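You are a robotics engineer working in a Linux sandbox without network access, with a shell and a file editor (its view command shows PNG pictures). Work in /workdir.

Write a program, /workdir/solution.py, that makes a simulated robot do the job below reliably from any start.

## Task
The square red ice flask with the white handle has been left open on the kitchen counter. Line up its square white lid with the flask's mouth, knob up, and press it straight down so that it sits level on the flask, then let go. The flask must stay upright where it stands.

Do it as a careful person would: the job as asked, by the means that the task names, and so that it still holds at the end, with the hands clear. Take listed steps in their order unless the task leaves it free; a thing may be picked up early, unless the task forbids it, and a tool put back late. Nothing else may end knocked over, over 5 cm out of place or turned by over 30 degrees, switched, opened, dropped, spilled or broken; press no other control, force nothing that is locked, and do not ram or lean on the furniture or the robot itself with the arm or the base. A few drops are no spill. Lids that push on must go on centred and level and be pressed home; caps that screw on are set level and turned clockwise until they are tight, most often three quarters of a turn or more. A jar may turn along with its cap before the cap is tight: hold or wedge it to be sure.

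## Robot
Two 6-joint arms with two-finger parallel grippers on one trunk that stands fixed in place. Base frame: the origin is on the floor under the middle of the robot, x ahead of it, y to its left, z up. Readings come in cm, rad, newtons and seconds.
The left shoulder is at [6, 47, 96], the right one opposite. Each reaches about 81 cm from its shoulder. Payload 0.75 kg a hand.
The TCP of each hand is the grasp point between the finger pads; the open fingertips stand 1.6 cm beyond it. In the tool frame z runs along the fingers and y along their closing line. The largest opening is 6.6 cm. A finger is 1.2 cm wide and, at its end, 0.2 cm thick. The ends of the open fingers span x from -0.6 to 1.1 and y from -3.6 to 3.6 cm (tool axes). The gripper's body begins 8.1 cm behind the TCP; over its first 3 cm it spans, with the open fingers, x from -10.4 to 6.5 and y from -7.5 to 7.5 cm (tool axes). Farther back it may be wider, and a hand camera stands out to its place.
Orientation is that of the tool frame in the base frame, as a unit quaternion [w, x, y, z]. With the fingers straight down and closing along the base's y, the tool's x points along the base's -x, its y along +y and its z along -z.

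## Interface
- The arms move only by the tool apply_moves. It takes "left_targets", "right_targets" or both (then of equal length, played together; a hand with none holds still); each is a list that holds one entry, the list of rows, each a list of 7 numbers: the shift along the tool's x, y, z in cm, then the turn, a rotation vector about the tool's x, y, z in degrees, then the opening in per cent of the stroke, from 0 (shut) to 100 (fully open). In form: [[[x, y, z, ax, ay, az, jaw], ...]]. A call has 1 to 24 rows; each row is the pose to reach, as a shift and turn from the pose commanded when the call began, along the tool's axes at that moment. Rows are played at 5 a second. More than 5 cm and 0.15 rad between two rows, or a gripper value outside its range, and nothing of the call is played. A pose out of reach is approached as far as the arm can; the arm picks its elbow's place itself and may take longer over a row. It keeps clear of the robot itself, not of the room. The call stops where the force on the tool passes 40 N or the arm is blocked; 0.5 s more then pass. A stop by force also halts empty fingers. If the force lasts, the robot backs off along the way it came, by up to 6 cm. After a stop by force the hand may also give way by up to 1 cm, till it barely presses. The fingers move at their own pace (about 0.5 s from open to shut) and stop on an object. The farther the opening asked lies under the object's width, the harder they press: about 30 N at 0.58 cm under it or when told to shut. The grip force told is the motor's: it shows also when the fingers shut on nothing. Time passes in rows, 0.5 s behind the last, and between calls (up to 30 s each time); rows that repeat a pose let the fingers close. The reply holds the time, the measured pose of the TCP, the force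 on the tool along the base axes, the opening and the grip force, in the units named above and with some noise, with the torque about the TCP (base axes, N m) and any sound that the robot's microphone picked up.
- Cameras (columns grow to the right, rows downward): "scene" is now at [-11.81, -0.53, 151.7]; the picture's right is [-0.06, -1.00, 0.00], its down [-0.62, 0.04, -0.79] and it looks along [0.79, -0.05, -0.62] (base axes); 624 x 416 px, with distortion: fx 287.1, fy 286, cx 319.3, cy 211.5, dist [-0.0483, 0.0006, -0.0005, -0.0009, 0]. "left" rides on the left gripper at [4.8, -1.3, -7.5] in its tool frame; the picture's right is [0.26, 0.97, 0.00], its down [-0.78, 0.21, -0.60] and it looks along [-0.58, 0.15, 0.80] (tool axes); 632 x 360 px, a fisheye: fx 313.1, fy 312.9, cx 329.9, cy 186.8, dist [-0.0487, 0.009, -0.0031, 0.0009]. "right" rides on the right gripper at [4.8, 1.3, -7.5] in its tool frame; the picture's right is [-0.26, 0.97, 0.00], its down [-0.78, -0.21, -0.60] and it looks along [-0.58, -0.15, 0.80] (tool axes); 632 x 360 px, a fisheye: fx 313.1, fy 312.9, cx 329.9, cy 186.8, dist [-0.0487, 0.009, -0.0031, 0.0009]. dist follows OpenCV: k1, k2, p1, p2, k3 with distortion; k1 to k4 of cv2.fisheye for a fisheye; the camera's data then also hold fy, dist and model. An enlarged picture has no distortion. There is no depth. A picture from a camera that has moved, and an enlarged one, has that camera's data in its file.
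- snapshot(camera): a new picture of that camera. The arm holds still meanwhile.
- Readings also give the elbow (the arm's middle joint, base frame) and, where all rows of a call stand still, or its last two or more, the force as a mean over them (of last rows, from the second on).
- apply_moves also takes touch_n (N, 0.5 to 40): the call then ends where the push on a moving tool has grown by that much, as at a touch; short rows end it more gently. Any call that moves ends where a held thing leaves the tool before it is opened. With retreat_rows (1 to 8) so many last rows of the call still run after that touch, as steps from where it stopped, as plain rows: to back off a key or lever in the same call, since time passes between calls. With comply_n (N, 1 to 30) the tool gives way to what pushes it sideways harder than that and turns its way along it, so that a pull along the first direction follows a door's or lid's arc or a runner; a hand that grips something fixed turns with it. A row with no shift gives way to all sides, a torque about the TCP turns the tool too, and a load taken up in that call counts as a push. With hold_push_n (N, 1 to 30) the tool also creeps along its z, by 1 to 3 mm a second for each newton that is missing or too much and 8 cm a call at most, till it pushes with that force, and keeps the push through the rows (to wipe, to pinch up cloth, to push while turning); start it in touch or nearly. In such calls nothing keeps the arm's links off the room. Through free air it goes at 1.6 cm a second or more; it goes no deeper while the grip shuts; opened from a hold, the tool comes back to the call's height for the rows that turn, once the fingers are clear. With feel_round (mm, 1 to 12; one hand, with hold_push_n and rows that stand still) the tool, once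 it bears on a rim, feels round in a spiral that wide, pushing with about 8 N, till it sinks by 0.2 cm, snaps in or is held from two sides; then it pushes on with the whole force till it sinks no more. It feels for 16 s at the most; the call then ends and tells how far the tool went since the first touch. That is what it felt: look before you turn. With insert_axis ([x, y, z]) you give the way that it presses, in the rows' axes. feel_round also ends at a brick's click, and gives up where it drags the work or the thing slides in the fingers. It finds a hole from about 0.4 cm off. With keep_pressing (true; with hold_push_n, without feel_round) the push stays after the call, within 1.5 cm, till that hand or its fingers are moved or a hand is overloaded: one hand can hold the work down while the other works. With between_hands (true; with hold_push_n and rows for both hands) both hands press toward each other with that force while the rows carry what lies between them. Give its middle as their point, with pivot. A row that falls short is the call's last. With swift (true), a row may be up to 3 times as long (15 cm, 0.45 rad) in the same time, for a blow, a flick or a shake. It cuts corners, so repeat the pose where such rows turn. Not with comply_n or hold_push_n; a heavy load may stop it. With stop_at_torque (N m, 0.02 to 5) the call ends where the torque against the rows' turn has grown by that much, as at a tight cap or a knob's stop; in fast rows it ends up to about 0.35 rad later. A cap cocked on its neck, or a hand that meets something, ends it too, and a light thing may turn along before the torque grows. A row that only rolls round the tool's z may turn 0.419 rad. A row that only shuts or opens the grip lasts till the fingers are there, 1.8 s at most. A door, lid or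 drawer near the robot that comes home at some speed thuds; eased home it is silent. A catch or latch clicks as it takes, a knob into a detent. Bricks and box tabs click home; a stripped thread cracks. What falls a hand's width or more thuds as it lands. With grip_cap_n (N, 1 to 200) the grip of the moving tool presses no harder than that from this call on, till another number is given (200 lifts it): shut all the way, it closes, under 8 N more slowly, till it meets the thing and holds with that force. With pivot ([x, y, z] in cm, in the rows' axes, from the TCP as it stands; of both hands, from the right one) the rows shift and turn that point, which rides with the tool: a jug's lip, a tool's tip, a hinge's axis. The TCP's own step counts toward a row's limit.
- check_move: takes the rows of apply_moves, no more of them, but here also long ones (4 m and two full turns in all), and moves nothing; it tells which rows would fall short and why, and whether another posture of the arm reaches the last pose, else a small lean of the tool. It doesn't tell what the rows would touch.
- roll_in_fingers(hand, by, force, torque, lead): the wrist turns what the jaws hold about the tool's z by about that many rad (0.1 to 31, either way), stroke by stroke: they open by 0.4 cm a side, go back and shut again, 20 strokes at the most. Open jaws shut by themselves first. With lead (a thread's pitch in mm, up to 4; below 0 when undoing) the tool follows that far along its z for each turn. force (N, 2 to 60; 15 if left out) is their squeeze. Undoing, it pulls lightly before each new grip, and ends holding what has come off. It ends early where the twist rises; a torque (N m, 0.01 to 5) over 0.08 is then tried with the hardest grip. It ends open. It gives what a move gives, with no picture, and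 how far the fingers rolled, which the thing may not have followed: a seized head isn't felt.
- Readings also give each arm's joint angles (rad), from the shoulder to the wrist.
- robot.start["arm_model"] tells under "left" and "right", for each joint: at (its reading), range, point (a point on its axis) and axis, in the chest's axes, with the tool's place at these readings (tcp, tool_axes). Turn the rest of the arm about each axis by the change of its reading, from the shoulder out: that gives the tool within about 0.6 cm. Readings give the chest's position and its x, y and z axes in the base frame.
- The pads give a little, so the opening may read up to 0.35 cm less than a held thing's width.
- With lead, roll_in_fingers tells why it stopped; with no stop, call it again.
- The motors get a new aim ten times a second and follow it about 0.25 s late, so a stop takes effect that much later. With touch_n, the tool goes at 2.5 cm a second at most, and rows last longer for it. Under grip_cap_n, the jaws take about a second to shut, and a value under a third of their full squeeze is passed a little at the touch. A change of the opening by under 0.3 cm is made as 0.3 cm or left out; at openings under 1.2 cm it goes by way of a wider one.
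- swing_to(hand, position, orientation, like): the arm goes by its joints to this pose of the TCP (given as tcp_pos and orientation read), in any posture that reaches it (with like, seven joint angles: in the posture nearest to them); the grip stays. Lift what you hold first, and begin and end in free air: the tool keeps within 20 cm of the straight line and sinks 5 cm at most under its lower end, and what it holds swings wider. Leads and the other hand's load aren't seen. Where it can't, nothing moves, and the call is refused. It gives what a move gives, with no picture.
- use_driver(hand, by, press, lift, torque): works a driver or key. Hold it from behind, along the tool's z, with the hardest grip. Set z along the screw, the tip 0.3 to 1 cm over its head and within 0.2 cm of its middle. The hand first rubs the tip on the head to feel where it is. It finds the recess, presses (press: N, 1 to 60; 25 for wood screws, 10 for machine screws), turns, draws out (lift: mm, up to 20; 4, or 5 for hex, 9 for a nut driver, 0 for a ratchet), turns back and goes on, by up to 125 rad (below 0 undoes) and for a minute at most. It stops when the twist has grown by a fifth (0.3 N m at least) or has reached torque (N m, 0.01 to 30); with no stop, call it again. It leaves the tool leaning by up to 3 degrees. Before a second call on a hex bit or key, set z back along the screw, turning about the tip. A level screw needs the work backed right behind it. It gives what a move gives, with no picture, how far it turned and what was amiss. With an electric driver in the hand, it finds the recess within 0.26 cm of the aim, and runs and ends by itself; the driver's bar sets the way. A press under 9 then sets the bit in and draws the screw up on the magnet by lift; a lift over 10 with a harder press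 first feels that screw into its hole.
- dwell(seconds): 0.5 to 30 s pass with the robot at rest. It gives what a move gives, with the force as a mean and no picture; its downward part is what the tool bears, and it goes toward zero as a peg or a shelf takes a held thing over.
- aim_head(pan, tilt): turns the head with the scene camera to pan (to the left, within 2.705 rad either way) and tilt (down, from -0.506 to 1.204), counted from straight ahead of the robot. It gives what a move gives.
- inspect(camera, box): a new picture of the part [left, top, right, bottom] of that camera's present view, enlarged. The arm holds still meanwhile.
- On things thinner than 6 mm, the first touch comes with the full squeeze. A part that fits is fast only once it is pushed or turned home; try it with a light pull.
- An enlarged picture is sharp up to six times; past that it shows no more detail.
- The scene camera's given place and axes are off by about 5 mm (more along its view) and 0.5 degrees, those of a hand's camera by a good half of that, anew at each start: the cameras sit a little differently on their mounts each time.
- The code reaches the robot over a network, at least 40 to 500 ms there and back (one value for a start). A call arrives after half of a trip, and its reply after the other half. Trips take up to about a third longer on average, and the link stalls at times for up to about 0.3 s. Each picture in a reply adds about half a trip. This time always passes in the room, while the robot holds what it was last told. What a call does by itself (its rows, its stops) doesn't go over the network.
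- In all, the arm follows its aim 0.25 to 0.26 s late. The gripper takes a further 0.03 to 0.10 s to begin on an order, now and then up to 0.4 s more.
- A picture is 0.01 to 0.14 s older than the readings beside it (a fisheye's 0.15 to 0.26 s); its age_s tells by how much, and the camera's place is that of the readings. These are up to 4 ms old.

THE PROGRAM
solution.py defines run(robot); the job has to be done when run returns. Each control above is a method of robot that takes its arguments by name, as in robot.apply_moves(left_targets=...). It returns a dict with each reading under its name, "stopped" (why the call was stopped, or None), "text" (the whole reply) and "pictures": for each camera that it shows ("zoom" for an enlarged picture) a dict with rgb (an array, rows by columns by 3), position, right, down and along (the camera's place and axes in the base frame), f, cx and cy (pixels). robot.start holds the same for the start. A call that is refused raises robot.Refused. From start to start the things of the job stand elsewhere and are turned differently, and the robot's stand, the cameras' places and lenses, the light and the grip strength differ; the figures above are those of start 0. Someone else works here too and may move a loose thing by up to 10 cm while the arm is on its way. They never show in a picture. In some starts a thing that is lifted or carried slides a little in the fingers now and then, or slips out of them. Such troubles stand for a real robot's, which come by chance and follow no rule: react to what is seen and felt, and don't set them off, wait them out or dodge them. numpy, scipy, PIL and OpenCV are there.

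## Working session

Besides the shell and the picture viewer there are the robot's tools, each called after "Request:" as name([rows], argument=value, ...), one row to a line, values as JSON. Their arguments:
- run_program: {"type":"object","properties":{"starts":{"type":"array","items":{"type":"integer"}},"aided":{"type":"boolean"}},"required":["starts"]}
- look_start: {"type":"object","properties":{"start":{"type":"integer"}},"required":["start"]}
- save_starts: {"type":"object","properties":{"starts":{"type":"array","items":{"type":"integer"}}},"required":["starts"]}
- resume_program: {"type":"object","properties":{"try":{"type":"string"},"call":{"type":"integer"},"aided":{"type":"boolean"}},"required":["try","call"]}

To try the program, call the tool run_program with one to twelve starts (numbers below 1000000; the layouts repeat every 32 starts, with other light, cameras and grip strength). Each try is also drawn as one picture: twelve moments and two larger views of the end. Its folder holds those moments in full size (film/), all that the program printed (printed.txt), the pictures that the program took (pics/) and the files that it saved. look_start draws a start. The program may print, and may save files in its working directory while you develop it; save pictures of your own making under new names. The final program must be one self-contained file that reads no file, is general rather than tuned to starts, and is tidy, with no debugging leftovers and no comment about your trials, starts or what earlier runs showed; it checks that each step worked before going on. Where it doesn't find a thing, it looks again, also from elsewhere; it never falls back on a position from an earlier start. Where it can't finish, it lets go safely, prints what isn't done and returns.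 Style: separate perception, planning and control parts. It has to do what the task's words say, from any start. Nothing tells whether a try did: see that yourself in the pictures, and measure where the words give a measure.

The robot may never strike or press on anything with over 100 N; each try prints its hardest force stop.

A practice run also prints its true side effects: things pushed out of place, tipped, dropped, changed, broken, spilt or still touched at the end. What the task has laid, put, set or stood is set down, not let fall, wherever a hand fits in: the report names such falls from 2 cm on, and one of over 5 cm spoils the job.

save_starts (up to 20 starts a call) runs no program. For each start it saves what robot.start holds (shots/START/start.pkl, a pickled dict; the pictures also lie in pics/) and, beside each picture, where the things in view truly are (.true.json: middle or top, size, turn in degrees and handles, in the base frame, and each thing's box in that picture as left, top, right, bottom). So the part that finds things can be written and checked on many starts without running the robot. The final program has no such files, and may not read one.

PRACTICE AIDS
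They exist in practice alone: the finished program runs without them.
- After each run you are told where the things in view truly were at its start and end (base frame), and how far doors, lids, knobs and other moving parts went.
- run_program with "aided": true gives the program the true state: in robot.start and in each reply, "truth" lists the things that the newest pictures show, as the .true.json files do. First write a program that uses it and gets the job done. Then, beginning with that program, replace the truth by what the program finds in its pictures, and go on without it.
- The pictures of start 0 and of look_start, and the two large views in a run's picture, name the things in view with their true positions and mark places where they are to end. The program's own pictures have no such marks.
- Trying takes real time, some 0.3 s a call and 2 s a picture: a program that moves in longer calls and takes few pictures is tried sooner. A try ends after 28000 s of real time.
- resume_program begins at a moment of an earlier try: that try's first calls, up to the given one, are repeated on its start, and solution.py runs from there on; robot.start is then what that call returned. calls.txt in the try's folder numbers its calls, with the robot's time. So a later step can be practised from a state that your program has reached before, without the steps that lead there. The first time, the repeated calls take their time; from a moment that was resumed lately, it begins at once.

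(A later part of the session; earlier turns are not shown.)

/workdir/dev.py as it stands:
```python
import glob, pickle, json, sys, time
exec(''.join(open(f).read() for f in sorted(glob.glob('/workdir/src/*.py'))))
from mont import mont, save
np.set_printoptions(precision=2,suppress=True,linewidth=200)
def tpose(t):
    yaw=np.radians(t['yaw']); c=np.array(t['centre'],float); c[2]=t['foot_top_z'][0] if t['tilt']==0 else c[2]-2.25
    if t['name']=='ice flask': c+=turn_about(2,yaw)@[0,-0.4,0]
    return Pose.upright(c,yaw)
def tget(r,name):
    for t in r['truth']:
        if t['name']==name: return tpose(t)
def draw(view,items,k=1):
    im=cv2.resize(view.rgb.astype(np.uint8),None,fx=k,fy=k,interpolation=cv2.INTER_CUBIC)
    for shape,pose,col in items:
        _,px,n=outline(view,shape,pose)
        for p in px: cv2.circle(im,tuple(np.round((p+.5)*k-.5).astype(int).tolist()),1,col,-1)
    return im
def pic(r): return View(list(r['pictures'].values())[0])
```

```bash
cd /workdir && cat src/f_job.py harness.py build.sh rep.py tl.sh
```

```text
# ======================================================================================
# Control: the job
# ======================================================================================

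ROUNDS = 14
PRESS_FORCE = 30.0      # as read, which takes in some 6 N of the joints' friction

# Tolerances: sideways, turn, tilt.
ROUGHLY = np.array([0.8, np.radians(6), np.radians(4)])
LINED_UP = np.array([0.18, np.radians(1.5), np.radians(2.5)])
SEATED = np.array([0.35, np.radians(3), np.radians(2.5)])


class Job:
    """Looks, plans one carry, does it, and looks again, till the lid is pressed on and seen to sit right."""

    def __init__(self, robot):
        self.arms = {hand: Arm(robot, hand) for hand in ("left", "right")}
        self.eyes = Eyes(robot)
        self.world = None
        self.in_hand = None     # the held lid's pose in the tool's axes
        self.failed = []        # the carries that haven't got hold of the lid where it lies now

    def close_flask(self):
        for arm in self.arms.values():
            arm.swing_to_rest()
        self.survey()
        tolerance = SEATED
        for _ in range(ROUNDS):
            carry = plan_carry({hand: arm.model for hand, arm in self.arms.items()}, self.world, self.failed)
            if carry is None:
                raise Unfinished("neither arm can bring the lid to the flask")
            lid_before = self.world.lid
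            pressed = self.attempt(self.arms[carry.hand], carry)
            self.survey()
            if self.world.lid.distance(lid_before) > 1.5:
                self.failed.clear()
            if pressed:
                if rests_at(self.world.lid, self.world.seat, tolerance):
                    return
                tolerance = np.minimum(1.2 * tolerance, 1.5 * SEATED)
        raise Unfinished("the lid doesn't sit squarely on the flask")

    def attempt(self, arm, carry):
        """Do one carry and end with the hand empty and at rest. True if the lid has been pressed onto the flask."""
        self.in_hand = None
        try:
            self.take(arm, carry)
            self.fly(arm, carry, self.world.lid.p, LIFT)
            lid = self.set_down(arm, carry.goal, LINED_UP if carry.closes else ROUGHLY)
            return carry.closes and rests_at(lid, carry.goal, ROUGHLY) and self.press(arm)
        except Setback as setback:
            print(f"Starting afresh: {setback}.")
            if self.in_hand is None:
                self.failed.append(carry)
            elif arm.holds_something():
                with suppress(Setback):
                    self.park(arm, carry.pitch)
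            return False
        finally:
            self.withdraw(arm)

    # ---------------------------------------------------------------------------- looking

    def survey(self):
        """Find the lid and the flask, with both hands out of the way. If the head alone doesn't, either hand helps."""
        edge = self.world.edge if self.world else self.eyes.find_edge()
        for helper in (None, *self.arms.values()):
            lid_from_aside = helper and self.look_out(helper, edge)
            for aim in HEAD_AIMS:
                eye = self.eyes.look(aim).position
                lid = self.eyes.find_lid(edge) or lid_from_aside
                flask = lid and self.eyes.find_flask(edge, lid)
                if flask:
                    self.world = World(eye, edge, flask, self.eyes.rested(lid, flask.p[2] + FLASK_HEIGHT))
                    return
        raise Unfinished("the flask, or its lid with the knob up, is nowhere to be seen")

    def look_out(self, arm, edge):
        """Look along the counter with this hand's camera. The lid's pose, or None."""
        arm.move(arm.lookout_pose(edge))
        self.eyes.picture(arm.hand)
        lid = self.eyes.find_lid(edge, arm.hand)
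        lid = lid and arm.tool @ arm.reading.inverse() @ lid
        arm.move(arm.rest_pose())
        return lid

    def sight_lying_lid(self, arm):
        """Learn from the hand's camera where the tool is, relative to the lying lid.

        A lid far from its expected place has been moved, unless the head camera has kept finding it in place.
        """
        lid = self.world.lid
        expected = arm.reading @ arm.tool.inverse() @ lid
        fit = fit_lid(self.eyes.picture(arm.hand), [expected], FROM_THE_HAND, arm.reading.p)
        stray = fit.pose.distance(expected)
        if fit.support < (LIKELY if stray < 1.5 else SURE) or stray > 3.2 + 2.0 * len(self.failed):
            raise Setback("the lid isn't where it was")
        arm.calibrate(lid @ fit.pose.inverse() @ arm.reading)

    def sight_held_lid(self, arm, height=None):
        """Learn from the head camera where the held lid is. `height` is that of what it should rest on."""
        lid = arm.tool @ self.in_hand
        view = self.eyes.close_up(lid.p, 10.0)
        fit = fit_lid(view, [lid], HELD, arm.tool.p, arm_mask(view, arm.shape))
        if fit.support > LIKELY:
            lid = fit.pose if height is None else self.eyes.rested(fit.pose, height)
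            arm.calibrate(self.tool_for(lid))
        return lid

    def check_flask(self, arm):
        """Make sure, as far as the arm and the held lid leave it in sight, that the flask is still in its place."""
        flask = self.world.flask
        fit = self.eyes.sight_flask([flask], SLIDING, arm.tool @ self.in_hand, arm.shape)
        gone = fit.support < 0.4 and fit.visible > 15.0
        if gone or (fit.support > SURE and not is_within(fit.pose, flask, ROUGHLY)):
            raise Setback("the flask isn't where it was")

    # ---------------------------------------------------------------------------- handling

    def tool_for(self, lid):
        """The tool's pose that puts the held lid at this pose."""
        return lid @ self.in_hand.inverse()

    def take(self, arm, carry):
        """Go in to the knob, guided by the hand's camera, and grip it."""
        lid = self.world.lid
        high, far, near, there = (Pose(*tool_at(*s)) for s in way_in(arm.model, lid.p, carry.heading, carry.pitch))
        arm.move(high)
        arm.move(far)
        self.sight_lying_lid(arm)
        for _ in range(3):
            arm.move(near, SLOW)
            self.sight_lying_lid(arm)
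            if arm.tool.distance(near) < 0.9 and arm.tool.angle(near) < np.radians(3):
                break
        arm.move(there.shifted(0.4 * UP), SLOW)
        arm.touch_down()
        in_hand = arm.tool.inverse() @ lid
        arm.bear(-2.0)
        arm.grip(SHUT)
        if abs(arm.gap - KNOB_WIDTH) > 0.4:
            raise Setback("the fingers have missed the knob")
        self.in_hand = in_hand

    def fly(self, arm, carry, start, lift):
        """Carry the lid till it hangs over its goal."""
        way = way_over(arm.model, self.world, start, carry.goal.p, carry.heading, carry.pitch, carry.turn, lift)
        lifted, middle, over, _ = (Pose(*tool_at(*station)) for station in way)
        arm.move(lifted, 1.0)
        if lift:
            self.sight_held_lid(arm)
            self.check_flask(arm)
        arm.move(middle, 1.5)
        arm.move(over, 1.5)

    def set_down(self, arm, goal, tolerance):
        """Line the lid up over its goal and lower it straight down till it rests. Its pose then."""
        for attempt in range(4):
            if attempt:
                arm.move(arm.tool.shifted(1.5 * UP), SLOW)
            self.line_up(arm, goal, tolerance)
            self.check_flask(arm)
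            arm.move(self.tool_for(goal.shifted(0.2 * UP)), SLOW)
            arm.touch_down()
            lid = self.sight_held_lid(arm, goal.p[2])
            if rests_at(lid, goal, tolerance * (1.25 + 0.2 * attempt)):
                break
        return lid

    def line_up(self, arm, goal, tolerance):
        """Bring the held lid right over its goal, a finger's width above it."""
        for _ in range(4):
            lid = self.sight_held_lid(arm)
            if is_within(lid, goal, tolerance) and lid.p[2] < goal.p[2] + 2.0:
                return
            arm.settle(self.tool_for(goal.shifted(1.3 * UP)))

    def press(self, arm):
        """Press the resting lid down. True if the force has been reached."""
        force = 0.4 * PRESS_FORCE
        for _ in range(5):
            if not arm.bear(force) or arm.push > PRESS_FORCE - 2.0:
                return True
            force += min(PRESS_FORCE - arm.push, 8.0)
        return False

    def park(self, arm, pitch):
        """Put the held lid down on the counter: right below, or from above the rim well aside of the flask."""
        place, heading, _ = station_of(arm.tool)
        lid = Pose.upright(place, (arm.tool @ self.in_hand).yaw)
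        if self.world.is_high(place):
            start = np.r_[place[:2], self.world.seat.p[2] + LIFT]
            world = replace(self.world, lid=Pose(start, lid.R))
            carry = plan_parking(arm.hand, arm.model, world, heading, pitch)
            self.fly(arm, carry, start, 0.0)
            lid = carry.goal
        arm.move(self.tool_for(Pose(np.r_[lid.p[:2], self.world.flask.p[2] + 0.5], lid.R)), SLOW)
        arm.touch_down()

    def withdraw(self, arm):
        """Let go, back away from the knob and return to rest."""
        if arm.jaw == SHUT:
            arm.let_go()
        place, heading, pitch = station_of(arm.tool)
        for station in way_in(arm.model, place, heading, pitch)[2::-1]:
            arm.move(Pose(*tool_at(*station)))
        arm.move(arm.rest_pose())


def run(robot):
    try:
        Job(robot).close_flask()
        print("The lid is pressed onto the flask.")
    except (Unfinished, Setback, robot.Refused) as trouble:
        print(f"The flask is not closed: {trouble}.")


# ---------------- development harness (not part of the final program) ----------------
import pickle, traceback
np.set_printoptions(precision=2,suppress=True,linewidth=200)
_f=open('dbg.txt','w'); _log=[]; _S={'truth':None,'t':0,'n':0}
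def dbg(*a): _f.write(' '.join(str(x) for x in a)+'\n'); _f.flush()
def _tp(name):
    for t in _S['truth'] or []:
        if t['name']==name:
            yaw=np.radians(t['yaw']); c=np.array(t['centre'],float); c[2]=(t['foot_top_z'][0]+t['foot_top_z'][1])/2-(7.5 if name=='ice flask' else 2.25)
            if name=='ice flask': c+=turn_about(2,yaw)@[0,-0.4,0]
            return c,t['yaw'],t['tilt']
class _Proxy:
    def __init__(s,r): s._r=r; s.start=r.start; s.Refused=r.Refused
    def __getattr__(s,n):
        def call(**kw):
            try: r=getattr(s._r,n)(**kw)
            except s.Refused as e: dbg('REFUSED',n,e); raise
            _S['n']+=1; _S['t']=r.get('t',_S['t'])
            if r.get('pictures'):
                _S['truth']=r.get('truth'); _S['pic']=len(_log)
                if r.get('truth'): dbg('      truth',_tp('ice flask lid'),_tp('ice flask'))
            _log.append((n,kw,r))
            ex=[l for l in r['text'].split('\n') if not l.startswith(('left_','right_','chest','head','t:','taken','stops so')) and 'joints allow' not in l and 'of its own' not in l]
            if r['stopped'] or ex: dbg('  !! call',_S['n'],n,str(r['stopped'])[:330],[e[:200] for e in ex if not e.startswith('stopped')])
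            _S['last']=r if 't' in r else _S.get('last')
            return r
        return call
def _wrap(owner,name,post):
    f=getattr(owner,name) if owner else globals()[name]
    def g(*a,**k):
        try: r=f(*a,**k)
        except Exception as e: dbg('  raised in',name,repr(e)); raise
        post(r,*a,**k); return r
    if owner: setattr(owner,name,g)
    else: globals()[name]=g
def _ps(p): return '%s yaw %.1f tilt %.1f'%(p.p,np.degrees(p.yaw),np.degrees(p.tilt))
def _arm(a): return '#%d t%.0f %s p%s wr %.1f F%s gap %.2f'%(_S['n'],_S['t'],a.hand[0],a.tool.p,np.linalg.norm(a.model.wrist(a.reading.p,a.reading.R)),_S['last'][a.hand+'_wrist_force'],a.gap)
_fits=[]
def _fit(kind):
    def post(r,view,priors,spread,*a,**k):
        dbg('    fit',kind,'pic',_S['pic'],'sup %.2f vis %.0f'%(r.support,r.visible),_ps(r.pose),'d',r.pose.p-priors[0].p)
        hid=k.get('hidden',a[-1] if a and getattr(a[-1],'ndim',0)==2 else None)
        _fits.append(dict(kind=kind,pic=_S['pic'],support=r.support,pose=(r.pose.p,r.pose.R),prior=(priors[0].p,priors[0].R),spread=spread,hidden=None if hid is None else np.packbits(hid)))
    return post
_wrap(None,'fit_lid',_fit('lid')); _wrap(None,'fit_flask',_fit('flask'))
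_wrap(Arm,'move',lambda r,a,t,*x,**k: dbg('  move',_arm(a),'miss',a.tool.p-t.p,np.degrees(to_rotvec(a.tool.R@t.R.T)).round(1)))
_wrap(Arm,'bear',lambda r,a,f: dbg('  bear %.1f'%f,_arm(a),r,'push %.1f'%a.push))
_wrap(Arm,'grip',lambda r,a,j: dbg('  grip',j,_arm(a)))
_wrap(Arm,'calibrate',lambda r,a,t: dbg('    calib',a.offset,np.degrees(to_rotvec(a.twist)).round(1)))
_wrap(Job,'survey',lambda r,j: dbg('SURVEY edge %.1f'%j.world.edge,'flask',_ps(j.world.flask),'lid',_ps(j.world.lid),'misfit',np.array(misfit(j.world.lid,j.world.seat))*[1,57.3,57.3]))
for _n in ('plan_carry','plan_parking'): _wrap(None,_n,lambda c,*a,**k: dbg('PLAN',c and '%s head %.0f pitch %.0f turn %.0f goal %s closes %s cost %.1f'%(c.hand,np.degrees(c.heading),np.degrees(c.pitch),np.degrees(c.turn),_ps(c.goal),c.closes,c.cost)))
def _peek(r,a,*x,**k):
    if _S['truth'] and PEEK and 103<a.tool.p[2]<106.5: a.robot.snapshot(camera='scene')
def _hand(r,a,j):
    if _S['truth'] and PEEK and j==SHUT: a.robot.snapshot(camera=a.hand); dbg('   handpic',_S['pic'])
PEEK=False
_wrap(Arm,'bear',_peek); _wrap(Arm,'grip',_peek); _wrap(Arm,'grip',_hand)
_print=print
def print(*a): dbg('PRINT',*a); _print(*a)
_run=run
def run(robot):
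    try: _run(_Proxy(robot))
    except Exception: dbg(traceback.format_exc()); raise
    finally: dbg('END t',_S['t'],'calls',_S['n']); pickle.dump((_log,_fits),open('log.pkl','wb'))
#!/bin/bash
cd /workdir; cat src/*.py > solution.py; [ "$1" = dev ] && cat harness.py >> solution.py; python3 -m py_compile solution.py && wc -l solution.py
import sys,re,glob,pickle,numpy as np
np.set_printoptions(precision=2,suppress=True,linewidth=200)
for d in sorted(sum((glob.glob(f'/workdir/runs/{a}*') for a in sys.argv[1:]),[])):
    L=open(d+'/dbg.txt').read().split('\n'); log,fits=pickle.load(open(d+'/log.pkl','rb'))
    tr=[r['truth'] for n,k,r in log if r.get('truth') and len([t for t in r['truth'] if t['name'].startswith('ice')])==2]
    s=''
    if tr:
        g=lambda T,n:[t for t in T if t['name']==n][0]
        l,f=g(tr[-1],'ice flask lid'),g(tr[-1],'ice flask'); y=np.radians(f['yaw']); c=np.array(f['centre'][:2])+0.4*np.array([np.sin(y),-np.cos(y)])
        s='true %.2f %.0f t%.0f flaskmove %.1f'%(np.linalg.norm(np.array(l['centre'][:2])-c),(l['yaw']-f['yaw']+45)%90-45,l['tilt'],np.linalg.norm(np.array(g(tr[0],'ice flask')['centre'])-f['centre']))
    sp=lambda k,spread:[x['support'] for x in fits if x['kind']==k and tuple(x['spread'])[:3]==spread[0] and tuple(x['spread'])[3]==spread[1]]
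    mn=lambda a:'%.2f'%min(a) if a else '-'
    plans=[' '.join(np.array(l.split())[[1,3,5]])+('C' if 'True' in l else 'R' if float(re.findall(r'[-\d.]+',l.split('goal')[1])[2])>95 else 'c') for l in L if l.startswith('PLAN') and 'None' not in l]
    press=' '.join(l.split()[1][:2]+':'+l.split()[-1][:2]+('!' if 'False' in l else '') for l in L if re.match(r'  bear [123]\d\.',l))
    print(d.split('/')[-1],s,'seen',[l.split('misfit')[1] for l in L if l.startswith('SURVEY')][-1:],'| sup hand',mn(sp('lid',((1,1,1),.07))),'held',mn(sp('lid',((1,1,.6),.06))),'lying',mn(sp('lid',((2,2,1),.03))),'flask',mn(sp('flask',((2,2,.03),.002))),'|',plans,'press',press,'stops',sum('!! call' in l for l in L),[l[22:50] for l in L if l.startswith('PRINT') and 'pressed' not in l],L[-2][4:])
#!/bin/bash
# tl.sh RUN FROM TO : compact timeline
sed -E 's/ +/ /g; s/\[ /[/g; s/array\(//g; s/the force on the tool passed.*/40N/' runs/$1/dbg.txt | awk '/^ truth/{t=$0; sub(/\) \(.*/,"",t); sub(/ truth \(/,"",t); next} /^ calib/{next} /^ fit lid/{print $0, "T", t; next} {print}' | cut -c1-170 | sed -n "$2,$3p"
```

```bash
cd /workdir && time python3 tplan.py 2>&1 | tail -40 && ./build.sh dev
```

```text
0 e55.6 1.4s l [4.  3.5] h-57(-26) p40 tip0 t31 c0.2 | r CLOSE h29(-14) p28 tip17 t-15 c1.6 wr [53.5 52.4 54.8 56.5 56.7 56.2 54.9 53.8]
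1 e49.9 2.4s l [5.5 5. ] h-57(-22) p45 tip0 t39 c0.3 | r CLOSE h28(-18) p31 tip11 t-15 c0.8 wr [52.5 51.2 53.9 55.6 55.8 56.4 52.3 51.2]
2 e50.2 8.4s l [5.5 8. ] h-57(-26) p45 tip0 t37 c0.3 | r CLOSE h26(-22) p25 tip20 t-14 c5.4 wr [55.5 54.3 55.9 57.5 57.7 56.5 50.2 49.1]
3 e49.3 2.1s l RIM3.5 h-5(22) p28 tip0 t-35 c2.0 wr [47.9 45.8 47.6 49.1 49.4 53.4 56.9 55.9] | r CLOSE h47(6) p25 tip0 t-3 c1.3 wr [52.2 54.5 53.7 54.8 55.8 56.  56.3 55.3]
4 e49.5 3.6s l [5.5 9.5] h-1(30) p40 tip0 t-18 c0.1 | r CLOSE h39(-10) p28 tip20 t-5 c4.2 wr [53.9 53.  55.5 57.3 57.5 56.7 56.8 55.8]
5 e49.2 2.6s l [7.  3.5] h15(34) p40 tip0 t-41 c0.3 | r CLOSE h31(-14) p31 tip9 t-6 c0.4 wr [51.3 50.1 52.9 54.6 54.9 55.9 53.1 52. ]
6 e49.7 0.1s r CLOSE h30(-14) p35 tip0 t-36 c0.5 wr [49.5 48.  51.6 53.3 53.6 55.9 50.4 49.1]
7 e50.5 2.9s l [7.  0.5] h-63(-42) p40 tip0 t35 c0.3 | r CLOSE h29(-14) p35 tip6 t14 c0.5 wr [50.4 49.  52.6 54.3 54.6 56.  50.1 48.8]
8 e55.1 2.7s l RIM4.5 h-53(-22) p22 tip0 t4 c17.3 wr [47.3 45.1 45.9 47.6 47.7 52.6 59.2 58.3] | r CLOSE h32(-6) p31 tip0 t-4 c0.2 wr [49.2 51.3 51.8 52.8 53.9 54.2 54.6 53.5]
9 e56.0 2.6s l [3. 8.] h-39(-14) p45 tip0 t12 c0.1 | r CLOSE h32(-14) p22 tip20 t-24 c8.3 wr [55.8 55.  56.5 58.3 58.4 57.7 54.3 53.4]
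10 e49.6 2.2s l [5.5 5. ] h-59(-26) p45 tip0 t9 c0.1 | r CLOSE h29(-18) p31 tip11 t25 c1.0 wr [52.4 51.  53.7 55.4 55.6 56.1 53.  51.8]
11 e49.7 2.0s l RIM2.5 h-49(-22) p28 tip0 t-3 c2.5 wr [45.9 43.4 45.1 46.6 46.9 51.2 57.3 56.3] | r CLOSE h31(-10) p25 tip0 t8 c1.4 wr [52.8 55.  54.2 55.3 56.3 56.2 56.3 55.3]
12 e49.9 3.2s l [5.5 9.5] h-51(-22) p40 tip0 t-8 c0.0 | r CLOSE h39(-10) p25 tip20 t-15 c7.7 wr [54.1 53.3 55.2 57.1 57.2 56.7 57.9 56.9]
13 e50.9 2.4s l [7. 2.] h-50(-26) p40 tip0 t-10 c0.0 | r CLOSE h29(-14) p35 tip11 t-17 c0.6 wr [51.5 50.2 53.9 55.6 55.9 56.1 56.2 55.1]
14 e50.0 2.7s l RIM3.5 h-51(-22) p28 tip0 t-4 c1.8 wr [46.2 43.8 45.4 47.  47.2 52.2 56.8 55.8] | r CLOSE h19(-22) p35 tip0 t-3 c0.1 wr [50.2 51.8 52.9 53.6 54.8 54.9 55.  53.8]
15 e48.5 2.6s l [7.  6.5] h-49(-14) p40 tip0 t-10 c0.0 | r CLOSE h37(-10) p31 tip9 t-26 c1.0 wr [52.2 51.2 54.2 56.  56.2 56.  50.2 49. ]
16 e50.1 2.5s l [5.5 3.5] h-56(-22) p40 tip0 t-1 c0.0 | r CLOSE h24(-22) p35 tip11 t-16 c0.6 wr [52.6 51.1 54.4 55.9 56.2 56.2 50.6 49.4]
17 e50.6 2.0s l RIM3.5 h-8(18) p28 tip0 t-17 c2.9 wr [46.8 44.8 46.7 48.3 48.5 52.7 57.5 56.5] | r CLOSE h32(-10) p25 tip3 t7 c2.4 wr [53.4 55.6 54.8 55.9 56.9 56.2 57.  56.1]
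18 e50.0 2.5s l RIM3.5 h-3(22) p28 tip0 t-33 c2.8 wr [46.7 44.4 46.1 47.6 47.9 53.1 57.5 56.5] | r CLOSE h47(6) p28 tip0 t-3 c0.2 wr [50.6 52.7 52.5 53.6 54.7 54.9 55.1 54. ]
19 e48.9 3.3s l [7. 2.] h-35(2) p40 tip0 t-18 c0.2 | r CLOSE h22(-22) p31 tip0 t22 c0.2 wr [51.9 50.3 52.8 54.3 54.6 55.  46.3 45. ]
20 e50.8 0.1s r CLOSE h34(-10) p35 tip6 t-19 c0.8 wr [51.5 50.4 54.3 56.  56.3 56.4 53.3 52.1]
21 e49.6 3.6s l [4.  9.5] h-57(-26) p45 tip0 t37 c0.3 | r CLOSE h36(-14) p28 tip17 t-5 c1.8 wr [53.7 52.7 55.  56.8 57.  56.6 55.2 54.2]
22 e55.4 2.5s l [5.5 3.5] h-54(-26) p35 tip0 t-1 c0.0 | r CLOSE h33(-10) p28 tip20 t-15 c4.8 wr [53.7 52.9 55.3 57.1 57.3 56.4 58.  57. ]
23 e49.5 2.2s l [7.  3.5] h9(34) p40 tip0 t-36 c0.2 | r CLOSE h35(-10) p35 tip11 t3 c0.4 wr [51.  49.8 53.6 55.3 55.7 56.  55.1 54. ]
24 e50.6 3.5s l [4. 8.] h-51(-26) p40 tip0 t-6 c0.0 | r CLOSE h27(-22) p22 tip17 t-14 c3.1 wr [54.8 53.6 54.7 56.4 56.5 56.6 54.3 53.4]
25 e49.0 3.9s l [4. 8.] h-56(-30) p45 tip0 t40 c0.3 | r CLOSE h31(-18) p28 tip14 t-5 c0.7 wr [53.1 51.8 54.  55.7 55.9 56.2 55.6 54.6]
26 e50.6 1.9s l [5.5 6.5] h14(30) p40 tip0 t-36 c0.2 | r CLOSE h25(-22) p25 tip17 t-14 c3.5 wr [54.8 53.5 55.1 56.7 56.9 56.4 50.1 49. ]
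27 e48.2 4.9s l [5.5 9.5] h-8(26) p40 tip0 t-12 c0.0 | r CLOSE h36(-14) p28 tip17 t-15 c2.0 wr [53.7 52.7 55.1 56.8 57.  56.5 55.2 54.2]
28 e50.2 2.3s l [7. 2.] h-57(-26) p40 tip0 t40 c0.3 | r CLOSE h30(-14) p31 tip9 t-5 c0.5 wr [51.  49.7 52.6 54.3 54.5 56.  53.3 52.2]
29 e49.4 2.5s l [7.  0.5] h-47(-26) p40 tip0 t-13 c0.0 | r CLOSE h25(-18) p35 tip9 t4 c0.4 wr [50.4 48.9 52.3 53.9 54.2 55.9 55.7 54.6]
30 e49.9 4.3s l [4. 8.] h-59(-30) p40 tip0 t4 c0.0 | r CLOSE h27(-22) p25 tip14 t-14 c2.3 wr [54.5 53.2 54.7 56.3 56.5 56.5 50.3 49.2]
31 e51.9 2.3s l RIM4.5 h-40(-14) p25 tip0 t-9 c11.0 wr [43.  40.5 41.8 43.6 43.8 51.  58.5 57.5] | r CLOSE h37(-2) p28 tip0 t-4 c0.8 wr [51.3 53.6 53.5 54.6 55.6 56.  56.3 55.3]
1308 solution.py
real	0m45.920s
user	1m13.253s
sys	0m15.292s
```

Request:
run_program(starts=[1008,2000,2001,2002,2003,2004,2005,2006,2007,2008,2009,2010])

```text
start 1008: the program ran to its end; ended at 273 s after 155 calls; force stops 1, the hardest at 40 N; side effects: none; picture: runs/019_start1008/film.png
truly, at the start (base frame, cm): ice flask lid middle [61.0, 9.3, 87.2], turned 83.0 degrees; ice flask middle [58.8, -17.3, 92.5], turned -114.0 degrees
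truly, at the end (base frame, cm): ice flask lid middle [58.6, -17.2, 102.3], turned 65.0 degrees; ice flask middle [58.8, -17.3, 92.5], turned -114.0 degrees; peanut bowl middle [67.0, -67.0, 87.6], turned 0.0 degrees
truly, parts that move: rice dispenser lever slides from 0 (shut) to 30 (open) mm: -0 at the start, -0 to -0 on the way, -0 at the end; chopstick drawer slides from 0 (shut) to 360 (open) mm: 0 at the start, 0 to 0 on the way, 0 at the end; unlock button slides from 0 (shut) to 3 (open) mm: -0 at the start, -0 to -0 on the way, -0 at the end; spoon drawer slides from 0 (shut) to 360 (open) mm: 0 at the start, 0 to 0 on the way, 0 at the end; dispense button slides from 0 (shut) to 3 (open) mm: -0 at the start, -0 to -0 on the way, -0 at the end; reboil button slides from 0 (shut) to 3 (open) mm: -0 at the start, -0 to -0 on the way, -0 at the end; blender dial turns from 0 (shut) to 120 (open) degrees: 0 at the start, 0 to 0 on the way, 0 at the end
Starting afresh: the lid isn't where it was.
Starting afresh: the lid isn't where it was.
Starting afresh: the lid isn't where it was.
The lid is pressed onto the flask.

start 2000: the program ran to its end; ended at 138 s after 77 calls; force stops 1, the hardest at 48 N; side effects: none; picture: runs/019_start2000/film.png
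truly, at the start (base frame, cm): ice flask lid middle [61.0, 9.3, 87.2], turned 83.0 degrees; ice flask middle [58.8, -17.3, 92.5], turned -114.0 degrees
truly, at the end (base frame, cm): ice flask lid middle [58.4, -17.3, 102.3], turned 66.0 degrees; ice flask middle [58.8, -17.3, 92.5], turned -114.0 degrees; peanut bowl middle [67.0, -67.0, 87.6], turned 0.0 degrees
truly, parts that move: rice dispenser lever slides from 0 (shut) to 30 (open) mm: -0 at the start, -0 to -0 on the way, -0 at the end; chopstick drawer slides from 0 (shut) to 360 (open) mm: 0 at the start, 0 to 0 on the way, 0 at the end; spoon drawer slides from 0 (shut) to 360 (open) mm: 0 at the start, 0 to 0 on the way, 0 at the end; unlock button slides from 0 (shut) to 3 (open) mm: -0 at the start, -0 to -0 on the way, -0 at the end; dispense button slides from 0 (shut) to 3 (open) mm: -0 at the start, -0 to -0 on the way, -0 at the end; reboil button slides from 0 (shut) to 3 (open) mm: -0 at the start, -0 to -0 on the way, -0 at the end; blender dial turns from 0 (shut) to 120 (open) degrees: 0 at the start, 0 to 0 on the way, 0 at the end
Starting afresh: the lid has slipped out of the fingers.
The lid is pressed onto the flask.

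start 2001: the program ran to its end; ended at 135 s after 86 calls; force stops 1, the hardest at 40 N; side effects: none; picture: runs/019_start2001/film.png
truly, at the start (base frame, cm): ice flask lid middle [64.2, 18.2, 87.2], turned 173.0 degrees; ice flask middle [62.4, -1.9, 92.5], turned -107.0 degrees
truly, at the end (base frame, cm): ice flask lid middle [62.1, -1.7, 102.3], turned 163.0 degrees; ice flask middle [62.4, -1.9, 92.5], turned -107.0 degrees; peanut bowl middle [67.0, -67.0, 87.6], turned 0.0 degrees
truly, parts that move: rice dispenser lever slides from 0 (shut) to 30 (open) mm: -0 at the start, -0 to -0 on the way, -0 at the end; chopstick drawer slides from 0 (shut) to 360 (open) mm: 0 at the start, 0 to 0 on the way, 0 at the end; cook button slides from 0 (shut) to 3 (open) mm: -0 at the start, -0 to -0 on the way, -0 at the end; spoon drawer slides from 0 (shut) to 360 (open) mm: 0 at the start, 0 to 0 on the way, 0 at the end; unlock button slides from 0 (shut) to 3 (open) mm: -0 at the start, -0 to -0 on the way, -0 at the end; dispense button slides from 0 (shut) to 3 (open) mm: -0 at the start, -0 to -0 on the way, -0 at the end; reboil button slides from 0 (shut) to 3 (open) mm: -0 at the start, -0 to -0 on the way, -0 at the end; blender dial turns from 0 (shut) to 120 (open) degrees: 0 at the start, 0 to 0 on the way, 0 at the end
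The lid is pressed onto the flask.

start 2002: the program ran to its end; ended at 110 s after 79 calls; force stops 1, the hardest at 40 N; side effects: none; picture: runs/019_start2002/film.png
truly, at the start (base frame, cm): ice flask lid middle [63.8, 20.3, 87.2], turned -87.0 degrees; ice flask middle [60.1, -4.9, 92.5], turned 147.0 degrees
truly, at the end (base frame, cm): ice flask lid middle [60.4, -4.4, 102.3], turned -124.0 degrees; ice flask middle [60.1, -4.9, 92.5], turned 147.0 degrees; peanut bowl middle [67.0, -62.0, 87.6], turned 0.0 degrees
truly, parts that move: rice dispenser lever slides from 0 (shut) to 30 (open) mm: -0 at the start, -0 to -0 on the way, -0 at the end; chopstick drawer slides from 0 (shut) to 360 (open) mm: 0 at the start, 0 to 0 on the way, 0 at the end; spoon drawer slides from 0 (shut) to 360 (open) mm: 0 at the start, 0 to 0 on the way, 0 at the end; unlock button slides from 0 (shut) to 3 (open) mm: -0 at the start, -0 to -0 on the way, -0 at the end; dispense button slides from 0 (shut) to 3 (open) mm: -0 at the start, -0 to -0 on the way, -0 at the end; reboil button slides from 0 (shut) to 3 (open) mm: -0 at the start, -0 to -0 on the way, -0 at the end; blender dial turns from 0 (shut) to 120 (open) degrees: 0 at the start, 0 to 0 on the way, 0 at the end
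The lid is pressed onto the flask.

start 2003: the program ran to its end; ended at 116 s after 83 calls; force stops 0; side effects: none; picture: runs/019_start2003/film.png
truly, at the start (base frame, cm): ice flask lid middle [62.0, 4.3, 87.2], turned -110.0 degrees; ice flask middle [56.7, -21.0, 92.5], turned 74.0 degrees
truly, at the end (base frame, cm): ice flask lid middle [57.0, -21.0, 102.3], turned -106.0 degrees; ice flask middle [56.7, -21.0, 92.5], turned 74.0 degrees; peanut bowl middle [67.0, -67.0, 87.6], turned 0.0 degrees
truly, parts that move: rice dispenser lever slides from 0 (shut) to 30 (open) mm: -0 at the start, -0 to -0 on the way, -0 at the end; unlock button slides from 0 (shut) to 3 (open) mm: -0 at the start, -0 to -0 on the way, -0 at the end; spoon drawer slides from 0 (shut) to 360 (open) mm: 0 at the start, 0 to 0 on the way, 0 at the end; chopstick drawer slides from 0 (shut) to 360 (open) mm: 0 at the start, 0 to 0 on the way, 0 at the end; dispense button slides from 0 (shut) to 3 (open) mm: -0 at the start, -0 to -0 on the way, -0 at the end; reboil button slides from 0 (shut) to 3 (open) mm: -0 at the start, -0 to -0 on the way, -0 at the end; blender dial turns from 0 (shut) to 120 (open) degrees: 0 at the start, 0 to 0 on the way, 0 at the end
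The lid is pressed onto the flask.

start 2004: the program ran to its end; ended at 70 s after 48 calls; force stops 0; side effects: none; picture: runs/019_start2004/film.png
truly, at the start (base frame, cm): ice flask lid middle [58.2, 2.7, 87.2], turned 25.0 degrees; ice flask middle [64.6, -20.8, 92.5], turned 96.0 degrees
truly, at the end (base frame, cm): ice flask lid middle [65.2, -20.7, 102.3], turned 6.0 degrees; ice flask middle [64.6, -20.8, 92.5], turned 96.0 degrees
truly, parts that move: rice dispenser lever slides from 0 (shut) to 30 (open) mm: -0 at the start, -0 to -0 on the way, -0 at the end; spoon drawer slides from 0 (shut) to 360 (open) mm: 0 at the start, 0 to 0 on the way, 0 at the end; chopstick drawer slides from 0 (shut) to 360 (open) mm: 0 at the start, 0 to 0 on the way, 0 at the end; unlock button slides from 0 (shut) to 3 (open) mm: -0 at the start, -0 to -0 on the way, -0 at the end; dispense button slides from 0 (shut) to 3 (open) mm: -0 at the start, -0 to -0 on the way, -0 at the end; reboil button slides from 0 (shut) to 3 (open) mm: -0 at the start, -0 to -0 on the way, -0 at the end; blender dial turns from 0 (shut) to 120 (open) degrees: 0 at the start, 0 to 0 on the way, 0 at the end
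The lid is pressed onto the flask.

start 2005: the program ran to its end; ended at 283 s after 163 calls; force stops 1, the hardest at 40 N; side effects: none; picture: runs/019_start2005/film.png
truly, at the start (base frame, cm): ice flask lid middle [62.0, 13.5, 87.2], turned -37.0 degrees; ice flask middle [62.4, -7.6, 92.5], turned 85.0 degrees
truly, at the end (base frame, cm): ice flask lid middle [62.9, -7.8, 102.3], turned -95.0 degrees; ice flask middle [62.4, -7.6, 92.5], turned 86.0 degrees; peanut bowl middle [67.0, -62.0, 87.6], turned 0.0 degrees
truly, parts that move: rice dispenser lever slides from 0 (shut) to 30 (open) mm: -0 at the start, -0 to -0 on the way, -0 at the end; spoon drawer slides from 0 (shut) to 360 (open) mm: 0 at the start, 0 to 0 on the way, 0 at the end; chopstick drawer slides from 0 (shut) to 360 (open) mm: 0 at the start, 0 to 0 on the way, 0 at the end; unlock button slides from 0 (shut) to 3 (open) mm: -0 at the start, -0 to -0 on the way, -0 at the end; dispense button slides from 0 (shut) to 3 (open) mm: -0 at the start, -0 to -0 on the way, -0 at the end; reboil button slides from 0 (shut) to 3 (open) mm: -0 at the start, -0 to -0 on the way, -0 at the end; blender dial turns from 0 (shut) to 120 (open) degrees: 0 at the start, 0 to 0 on the way, 0 at the end; blender paddle turns from 0 (shut) to 360 (open) degrees: 0 at the start, 0 to 0 on the way, 0 at the end
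Starting afresh: the lid has slipped out of the fingers.
Starting afresh: the lid has slipped out of the fingers.
Starting afresh: the lid has slipped out of the fingers.
The lid is pressed onto the flask.

start 2006: the program ran to its end; ended at 189 s after 126 calls; force stops 0; side effects: none; picture: runs/019_start2006/film.png
truly, at the start (base frame, cm): ice flask lid middle [62.8, 16.9, 87.2], turned 91.0 degrees; ice flask middle [70.3, -14.3, 92.5], turned -105.0 degrees
truly, at the end (base frame, cm): ice flask lid middle [70.1, -14.3, 102.3], turned 75.0 degrees; ice flask middle [70.3, -14.3, 92.5], turned -105.0 degrees
truly, parts that move: rice dispenser lever slides from 0 (shut) to 30 (open) mm: -0 at the start, -0 to -0 on the way, -0 at the end; chopstick drawer slides from 0 (shut) to 360 (open) mm: 0 at the start, 0 to 0 on the way, 0 at the end; spoon drawer slides from 0 (shut) to 360 (open) mm: 0 at the start, 0 to 0 on the way, 0 at the end; unlock button slides from 0 (shut) to 3 (open) mm: -0 at the start, -0 to -0 on the way, -0 at the end; dispense button slides from 0 (shut) to 3 (open) mm: -0 at the start, -0 to -0 on the way, -0 at the end; reboil button slides from 0 (shut) to 3 (open) mm: -0 at the start, -0 to -0 on the way, -0 at the end; blender dial turns from 0 (shut) to 120 (open) degrees: 0 at the start, 0 to 0 on the way, 0 at the end
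Starting afresh: the lid isn't where it was.
The lid is pressed onto the flask.

start 2007: the program ran to its end; ended at 146 s after 94 calls; force stops 0; side effects: none; picture: runs/019_start2007/film.png
truly, at the start (base frame, cm): ice flask lid middle [57.3, 23.3, 87.2], turned -95.0 degrees; ice flask middle [64.2, -15.0, 92.5], turned 52.0 degrees
truly, at the end (base frame, cm): ice flask lid middle [64.5, -15.3, 102.3], turned -128.0 degrees; ice flask middle [64.2, -15.0, 92.5], turned 52.0 degrees; peanut bowl middle [67.0, -67.0, 87.6], turned 0.0 degrees
truly, parts that move: rice dispenser lever slides from 0 (shut) to 30 (open) mm: -0 at the start, -0 to -0 on the way, -0 at the end; chopstick drawer slides from 0 (shut) to 360 (open) mm: 0 at the start, 0 to 0 on the way, 0 at the end; spoon drawer slides from 0 (shut) to 360 (open) mm: 0 at the start, 0 to 0 on the way, 0 at the end; cook button slides from 0 (shut) to 3 (open) mm: -0 at the start, -0 to -0 on the way, -0 at the end; blender dial turns from 0 (shut) to 120 (open) degrees: 0 at the start, 0 to 0 on the way, 0 at the end; blender paddle turns from 0 (shut) to 360 (open) degrees: 0 at the start, 0 to 0 on the way, 0 at the end
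Starting afresh: the lid isn't where it was.
The lid is pressed onto the flask.

start 2008: the program ran to its end; ended at 131 s after 84 calls; force stops 0; side effects: none; picture: runs/019_start2008/film.png
truly, at the start (base frame, cm): ice flask lid middle [57.5, 22.6, 87.2], turned -153.0 degrees; ice flask middle [62.0, -8.7, 92.5], turned -173.0 degrees
truly, at the end (base frame, cm): ice flask lid middle [61.9, -8.2, 102.3], turned -172.0 degrees; ice flask middle [62.0, -8.7, 92.5], turned -173.0 degrees; peanut bowl middle [67.0, -62.0, 87.6], turned 0.0 degrees
truly, parts that move: rice dispenser lever slides from 0 (shut) to 30 (open) mm: -0 at the start, -0 to -0 on the way, -0 at the end; chopstick drawer slides from 0 (shut) to 360 (open) mm: 0 at the start, 0 to 0 on the way, 0 at the end; spoon drawer slides from 0 (shut) to 360 (open) mm: 0 at the start, 0 to 0 on the way, 0 at the end; unlock button slides from 0 (shut) to 3 (open) mm: -0 at the start, -0 to -0 on the way, -0 at the end; dispense button slides from 0 (shut) to 3 (open) mm: -0 at the start, -0 to -0 on the way, -0 at the end; blender dial turns from 0 (shut) to 120 (open) degrees: 0 at the start, 0 to 0 on the way, 0 at the end
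The lid is pressed onto the flask.

start 2009: the program ran to its end; ended at 155 s after 96 calls; force stops 0; side effects: none; picture: runs/019_start2009/film.png
truly, at the start (base frame, cm): ice flask lid middle [61.6, 20.0, 87.2], turned -107.0 degrees; ice flask middle [63.0, -7.6, 92.5], turned -162.0 degrees
truly, at the end (base frame, cm): ice flask lid middle [62.9, -7.4, 102.3], turned -72.0 degrees; ice flask middle [63.1, -7.6, 92.5], turned -162.0 degrees; peanut bowl middle [67.0, -62.0, 87.6], turned 0.0 degrees
truly, parts that move: rice dispenser lever slides from 0 (shut) to 30 (open) mm: -0 at the start, -0 to -0 on the way, -0 at the end; chopstick drawer slides from 0 (shut) to 360 (open) mm: 0 at the start, 0 to 0 on the way, 0 at the end; spoon drawer slides from 0 (shut) to 360 (open) mm: 0 at the start, 0 to 0 on the way, 0 at the end; cook button slides from 0 (shut) to 3 (open) mm: -0 at the start, -0 to -0 on the way, -0 at the end; unlock button slides from 0 (shut) to 3 (open) mm: -0 at the start, -0 to -0 on the way, -0 at the end; dispense button slides from 0 (shut) to 3 (open) mm: -0 at the start, -0 to -0 on the way, -0 at the end; blender dial turns from 0 (shut) to 120 (open) degrees: 0 at the start, 0 to 0 on the way, 0 at the end; blender paddle turns from 0 (shut) to 360 (open) degrees: 0 at the start, 0 to 0 on the way, 0 at the end
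The lid is pressed onto the flask.

start 2010: the program ran to its end; ended at 387 s after 244 calls; force stops 1, the hardest at 40 N; side effects: none; picture: runs/019_start2010/film.png
truly, at the start (base frame, cm): ice flask lid middle [58.6, 31.4, 87.2], turned -168.0 degrees; ice flask middle [59.0, -12.8, 92.5], turned -38.0 degrees
truly, at the end (base frame, cm): ice flask lid middle [59.1, -13.0, 102.3], turned 141.0 degrees; ice flask middle [59.1, -12.7, 92.5], turned -38.0 degrees; peanut bowl middle [67.0, -62.0, 87.6], turned 0.0 degrees
truly, parts that move: rice dispenser lever slides from 0 (shut) to 30 (open) mm: -0 at the start, -0 to -0 on the way, -0 at the end; chopstick drawer slides from 0 (shut) to 360 (open) mm: 0 at the start, 0 to 0 on the way, 0 at the end; cook button slides from 0 (shut) to 3 (open) mm: -0 at the start, -0 to -0 on the way, -0 at the end; spoon drawer slides from 0 (shut) to 360 (open) mm: 0 at the start, 0 to 0 on the way, 0 at the end; unlock button slides from 0 (shut) to 3 (open) mm: -0 at the start, -0 to -0 on the way, -0 at the end; dispense button slides from 0 (shut) to 3 (open) mm: -0 at the start, -0 to -0 on the way, -0 at the end; reboil button slides from 0 (shut) to 3 (open) mm: -0 at the start, -0 to -0 on the way, -0 at the end; blender dial turns from 0 (shut) to 120 (open) degrees: 0 at the start, 0 to 0 on the way, 0 at the end
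Starting afresh: the lid isn't where it was.
The lid is pressed onto the flask.
```

```bash
cd /workdir && python3 rep.py 019
```

```text
019_start1008  seen [' [0.23 0.59 0.45]'] | sup hand 0.48 held 0.92 lying 0.87 flask 0.96 | ['left -56 40c', 'left -20 40c', 'right 28 31C', 'left -58 31c', 'left -22 31c', 'right 28 31C'] press 12:17 20:24 25:0.! stops 1 [" the lid isn't where it was.", " the lid isn't where it was.", " the lid isn't where it was."] t 270.2 calls 155
019_start2000  seen [' [0.22 0.28 0.23]'] | sup hand 0.95 held 0.87 lying 0.91 flask 0.94 | ['left -17 40c', 'right 28 25C'] press 12:16 20:20 28:27 30:-0! stops 2 [' the lid has slipped out of '] t 135.7 calls 77
019_start2001  seen [' [0.24 0.19 0.33]'] | sup hand 0.83 held 0.98 lying 0.98 flask 0.96 | ['left -44 28R', 'right 36 25C'] press 12:19 20:26 23:-0! stops 1 [] t 133.4 calls 86
019_start2002  seen [' [0.18 0.39 0.28]'] | sup hand 0.89 held 0.90 lying 0.92 flask 0.94 | ['left -3 28R', 'right 43 31C'] press 12:18 20:25 24:0.! stops 1 [] t 109.1 calls 79
019_start2003  seen [' [0.18 0.06 0.2 ]'] | sup hand 0.92 held 0.76 lying 0.96 flask 0.91 | ['left -23 35c', 'right 31 35C'] press 12:17 20:25 24:32 stops 0 [] t 115.2 calls 83
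019_start2004  seen [' [0.26 0.13 0.24]'] | sup hand 0.96 held 0.90 lying 0.94 flask 0.94 | ['right 37 35C'] press 12:16 20:27 22:31 stops 0 [] t 68.8 calls 48
019_start2005  seen [' [0.22 0.27 0.27]'] | sup hand 0.90 held 0.96 lying 0.90 flask 0.93 | ['left -16 45c', 'left -16 45c', 'right 36 31C', 'right 35 28C', 'right 36 28C'] press 12:17 20:25 24:0.! stops 4 [' the lid has slipped out of ', ' the lid has slipped out of ', ' the lid has slipped out of '] t 280.4 calls 163
019_start2006  seen [' [0.21 0.09 0.26]'] | sup hand 0.38 held 0.80 lying 0.95 flask 0.99 | ['left -46 35c', 'right 29 28C', 'left -22 31c', 'right 25 28C'] press 12:19 20:28 stops 0 [" the lid isn't where it was."] t 188.3 calls 126
019_start2007  seen [' [0.14 0.06 0.27]'] | sup hand 0.93 held 0.86 lying 0.88 flask 0.96 | ['left 8 40c', 'left 20 40c', 'right 27 31C'] press 12:17 20:26 23:29 stops 0 [" the lid isn't where it was."] t 144.6 calls 94
019_start2008  seen [' [0.07 0.32 0.09]'] | sup hand 0.94 held 0.81 lying 0.83 flask 0.89 | ['left -55 40c', 'right 27 25C'] press 12:18 20:25 24:30 stops 0 [] t 128.7 calls 84
019_start2009  seen [' [0.25 0.46 0.22]'] | sup hand 0.94 held 0.90 lying 0.93 flask 0.97 | ['left -57 45c', 'right 31 25C'] press 12:18 20:25 24:30 stops 0 [] t 153.5 calls 96
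019_start2010  seen [' [0.3  0.49 0.46]'] | sup hand 0.87 held 0.85 lying 0.78 flask 0.96 | ['left 14 40c', 'left 16 40c', 'right 29 28C', 'right 58 35C', 'right 58 35C', 'right 58 35C', 'right 58 35C'] press 12:14 20:21 28:0.! 12:18 20:29 12:19 20:29 12:21 20:29 12:18 20:30 stops 1 [" the lid isn't where it was."] t 384.5 calls 244
```

```bash
cd /workdir && grep -nE "SURVEY|PLAN|PRINT|raised" runs/019_start2010/dbg.txt | cut -c1-220; echo; grep -nE "SURVEY|PLAN|PRINT|raised" runs/019_start1008/dbg.txt | cut -c1-220
```

```text
3:SURVEY edge 50.8 flask [ 59.46 -12.95  84.96] yaw 51.4 tilt 0.4 lid [59.61 31.65 85.26] yaw 11.9 tilt 0.4 misfit [44.72 39.42  0.44]
4:PLAN left head 14 pitch 40 turn -36 goal [56.3   6.5  84.96] yaw -24.3 tilt 0.0 closes False cost 0.2
8:PRINT Starting afresh: the lid isn't where it was.
15:SURVEY edge 50.8 flask [ 59.46 -12.95  84.96] yaw 51.4 tilt 0.4 lid [60.22 41.74 85.32] yaw 12.3 tilt 0.5 misfit [54.81 39.08  0.46]
16:PLAN left head 16 pitch 40 turn -37 goal [56.3   6.5  84.96] yaw -24.3 tilt 0.0 closes False cost 0.2
57:SURVEY edge 50.8 flask [ 59.45 -12.95  84.96] yaw 51.4 tilt 0.4 lid [56.34  6.66 85.13] yaw -24.7 tilt 0.4 misfit [19.97 13.97  0.43]
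58:PLAN right head 29 pitch 28 turn -14 goal [ 59.46 -13.06  99.96] yaw -38.6 tilt 0.0 closes True cost 2.8
110:SURVEY edge 50.8 flask [ 59.45 -12.95  84.96] yaw 51.6 tilt 0.5 lid [ 59.83 -13.15  99.96] yaw 51.1 tilt 0.4 misfit [0.39 0.52 0.43]
111:PLAN right head 58 pitch 35 turn 1 goal [ 59.45 -13.07  99.95] yaw 51.6 tilt 0.0 closes True cost 0.1
152:SURVEY edge 50.8 flask [ 59.45 -12.93  84.96] yaw 51.5 tilt 0.5 lid [ 59.85 -13.33  99.96] yaw 49.5 tilt 0.6 misfit [0.48 1.99 0.59]
153:PLAN right head 58 pitch 35 turn 2 goal [ 59.45 -13.05  99.96] yaw 51.5 tilt 0.0 closes True cost 0.1
194:SURVEY edge 50.8 flask [ 59.46 -12.94  84.96] yaw 51.4 tilt 0.5 lid [ 60.09 -12.96  99.96] yaw 50.3 tilt 0.3 misfit [0.64 1.09 0.28]
195:PLAN right head 58 pitch 35 turn 1 goal [ 59.46 -13.06  99.96] yaw 51.4 tilt 0.0 closes True cost 0.1
236:SURVEY edge 50.8 flask [ 59.47 -12.94  84.96] yaw 51.4 tilt 0.5 lid [ 60.07 -13.02  99.96] yaw 50.6 tilt 0.4 misfit [0.6  0.86 0.41]
237:PLAN right head 58 pitch 35 turn 1 goal [ 59.47 -13.06  99.96] yaw 51.4 tilt 0.0 closes True cost 0.1
278:SURVEY edge 50.8 flask [ 59.48 -12.93  84.96] yaw 51.4 tilt 0.5 lid [ 59.77 -12.99  99.96] yaw 50.9 tilt 0.5 misfit [0.3  0.49 0.46]
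279:PRINT The lid is pressed onto the flask.

3:SURVEY edge 50.5 flask [ 58.52 -16.38  85.58] yaw 66.1 tilt 0.4 lid [61.07 10.08 85.69] yaw -6.3 tilt 0.4 misfit [26.68 17.62  0.42]
4:PLAN left head -56 pitch 40 turn -2 goal [56.    5.   85.58] yaw -8.0 tilt 0.0 closes False cost 0.0
8:PRINT Starting afresh: the lid isn't where it was.
15:SURVEY edge 50.5 flask [ 58.51 -16.38  85.58] yaw 66.1 tilt 0.4 lid [61.07 10.08 85.69] yaw -6.3 tilt 0.4 misfit [26.68 17.6   0.42]
16:PLAN left head -20 pitch 40 turn -2 goal [56.    5.   85.58] yaw -7.9 tilt 0.0 closes False cost 0.0
58:SURVEY edge 50.5 flask [ 58.51 -16.38  85.58] yaw 66.1 tilt 0.4 lid [56.1   5.18 85.72] yaw -7.8 tilt 0.4 misfit [21.79 16.13  0.43]
59:PLAN right head 28 pitch 31 turn -16 goal [ 58.5  -16.48 100.58] yaw -23.9 tilt 0.0 closes True cost 0.9
63:PRINT Starting afresh: the lid isn't where it was.
70:SURVEY edge 50.5 flask [ 58.51 -16.38  85.58] yaw 66.1 tilt 0.4 lid [60.14  0.98 85.64] yaw -7.9 tilt 0.4 misfit [17.53 16.04  0.44]
71:PLAN left head -58 pitch 31 turn -0 goal [56.    5.   85.58] yaw -8.0 tilt 0.0 closes False cost 0.1
75:PRINT Starting afresh: the lid isn't where it was.
82:SURVEY edge 50.5 flask [ 58.51 -16.38  85.58] yaw 66.1 tilt 0.4 lid [60.14  0.98 85.64] yaw -7.9 tilt 0.4 misfit [17.53 16.04  0.44]
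83:PLAN left head -22 pitch 31 turn -0 goal [56.    5.   85.58] yaw -8.0 tilt 0.0 closes False cost 0.1
125:SURVEY edge 50.5 flask [ 58.51 -16.38  85.58] yaw 66.1 tilt 0.4 lid [56.09  5.08 85.71] yaw -8.2 tilt 0.4 misfit [21.69 15.74  0.44]
126:PLAN right head 28 pitch 31 turn -16 goal [ 58.5  -16.48 100.58] yaw -23.9 tilt 0.0 closes True cost 0.9
173:SURVEY edge 50.5 flask [ 58.51 -16.38  85.58] yaw 66.1 tilt 0.4 lid [ 58.72 -16.56 100.58] yaw -24.5 tilt 0.4 misfit [0.23 0.59 0.45]
174:PRINT The lid is pressed onto the flask.
```

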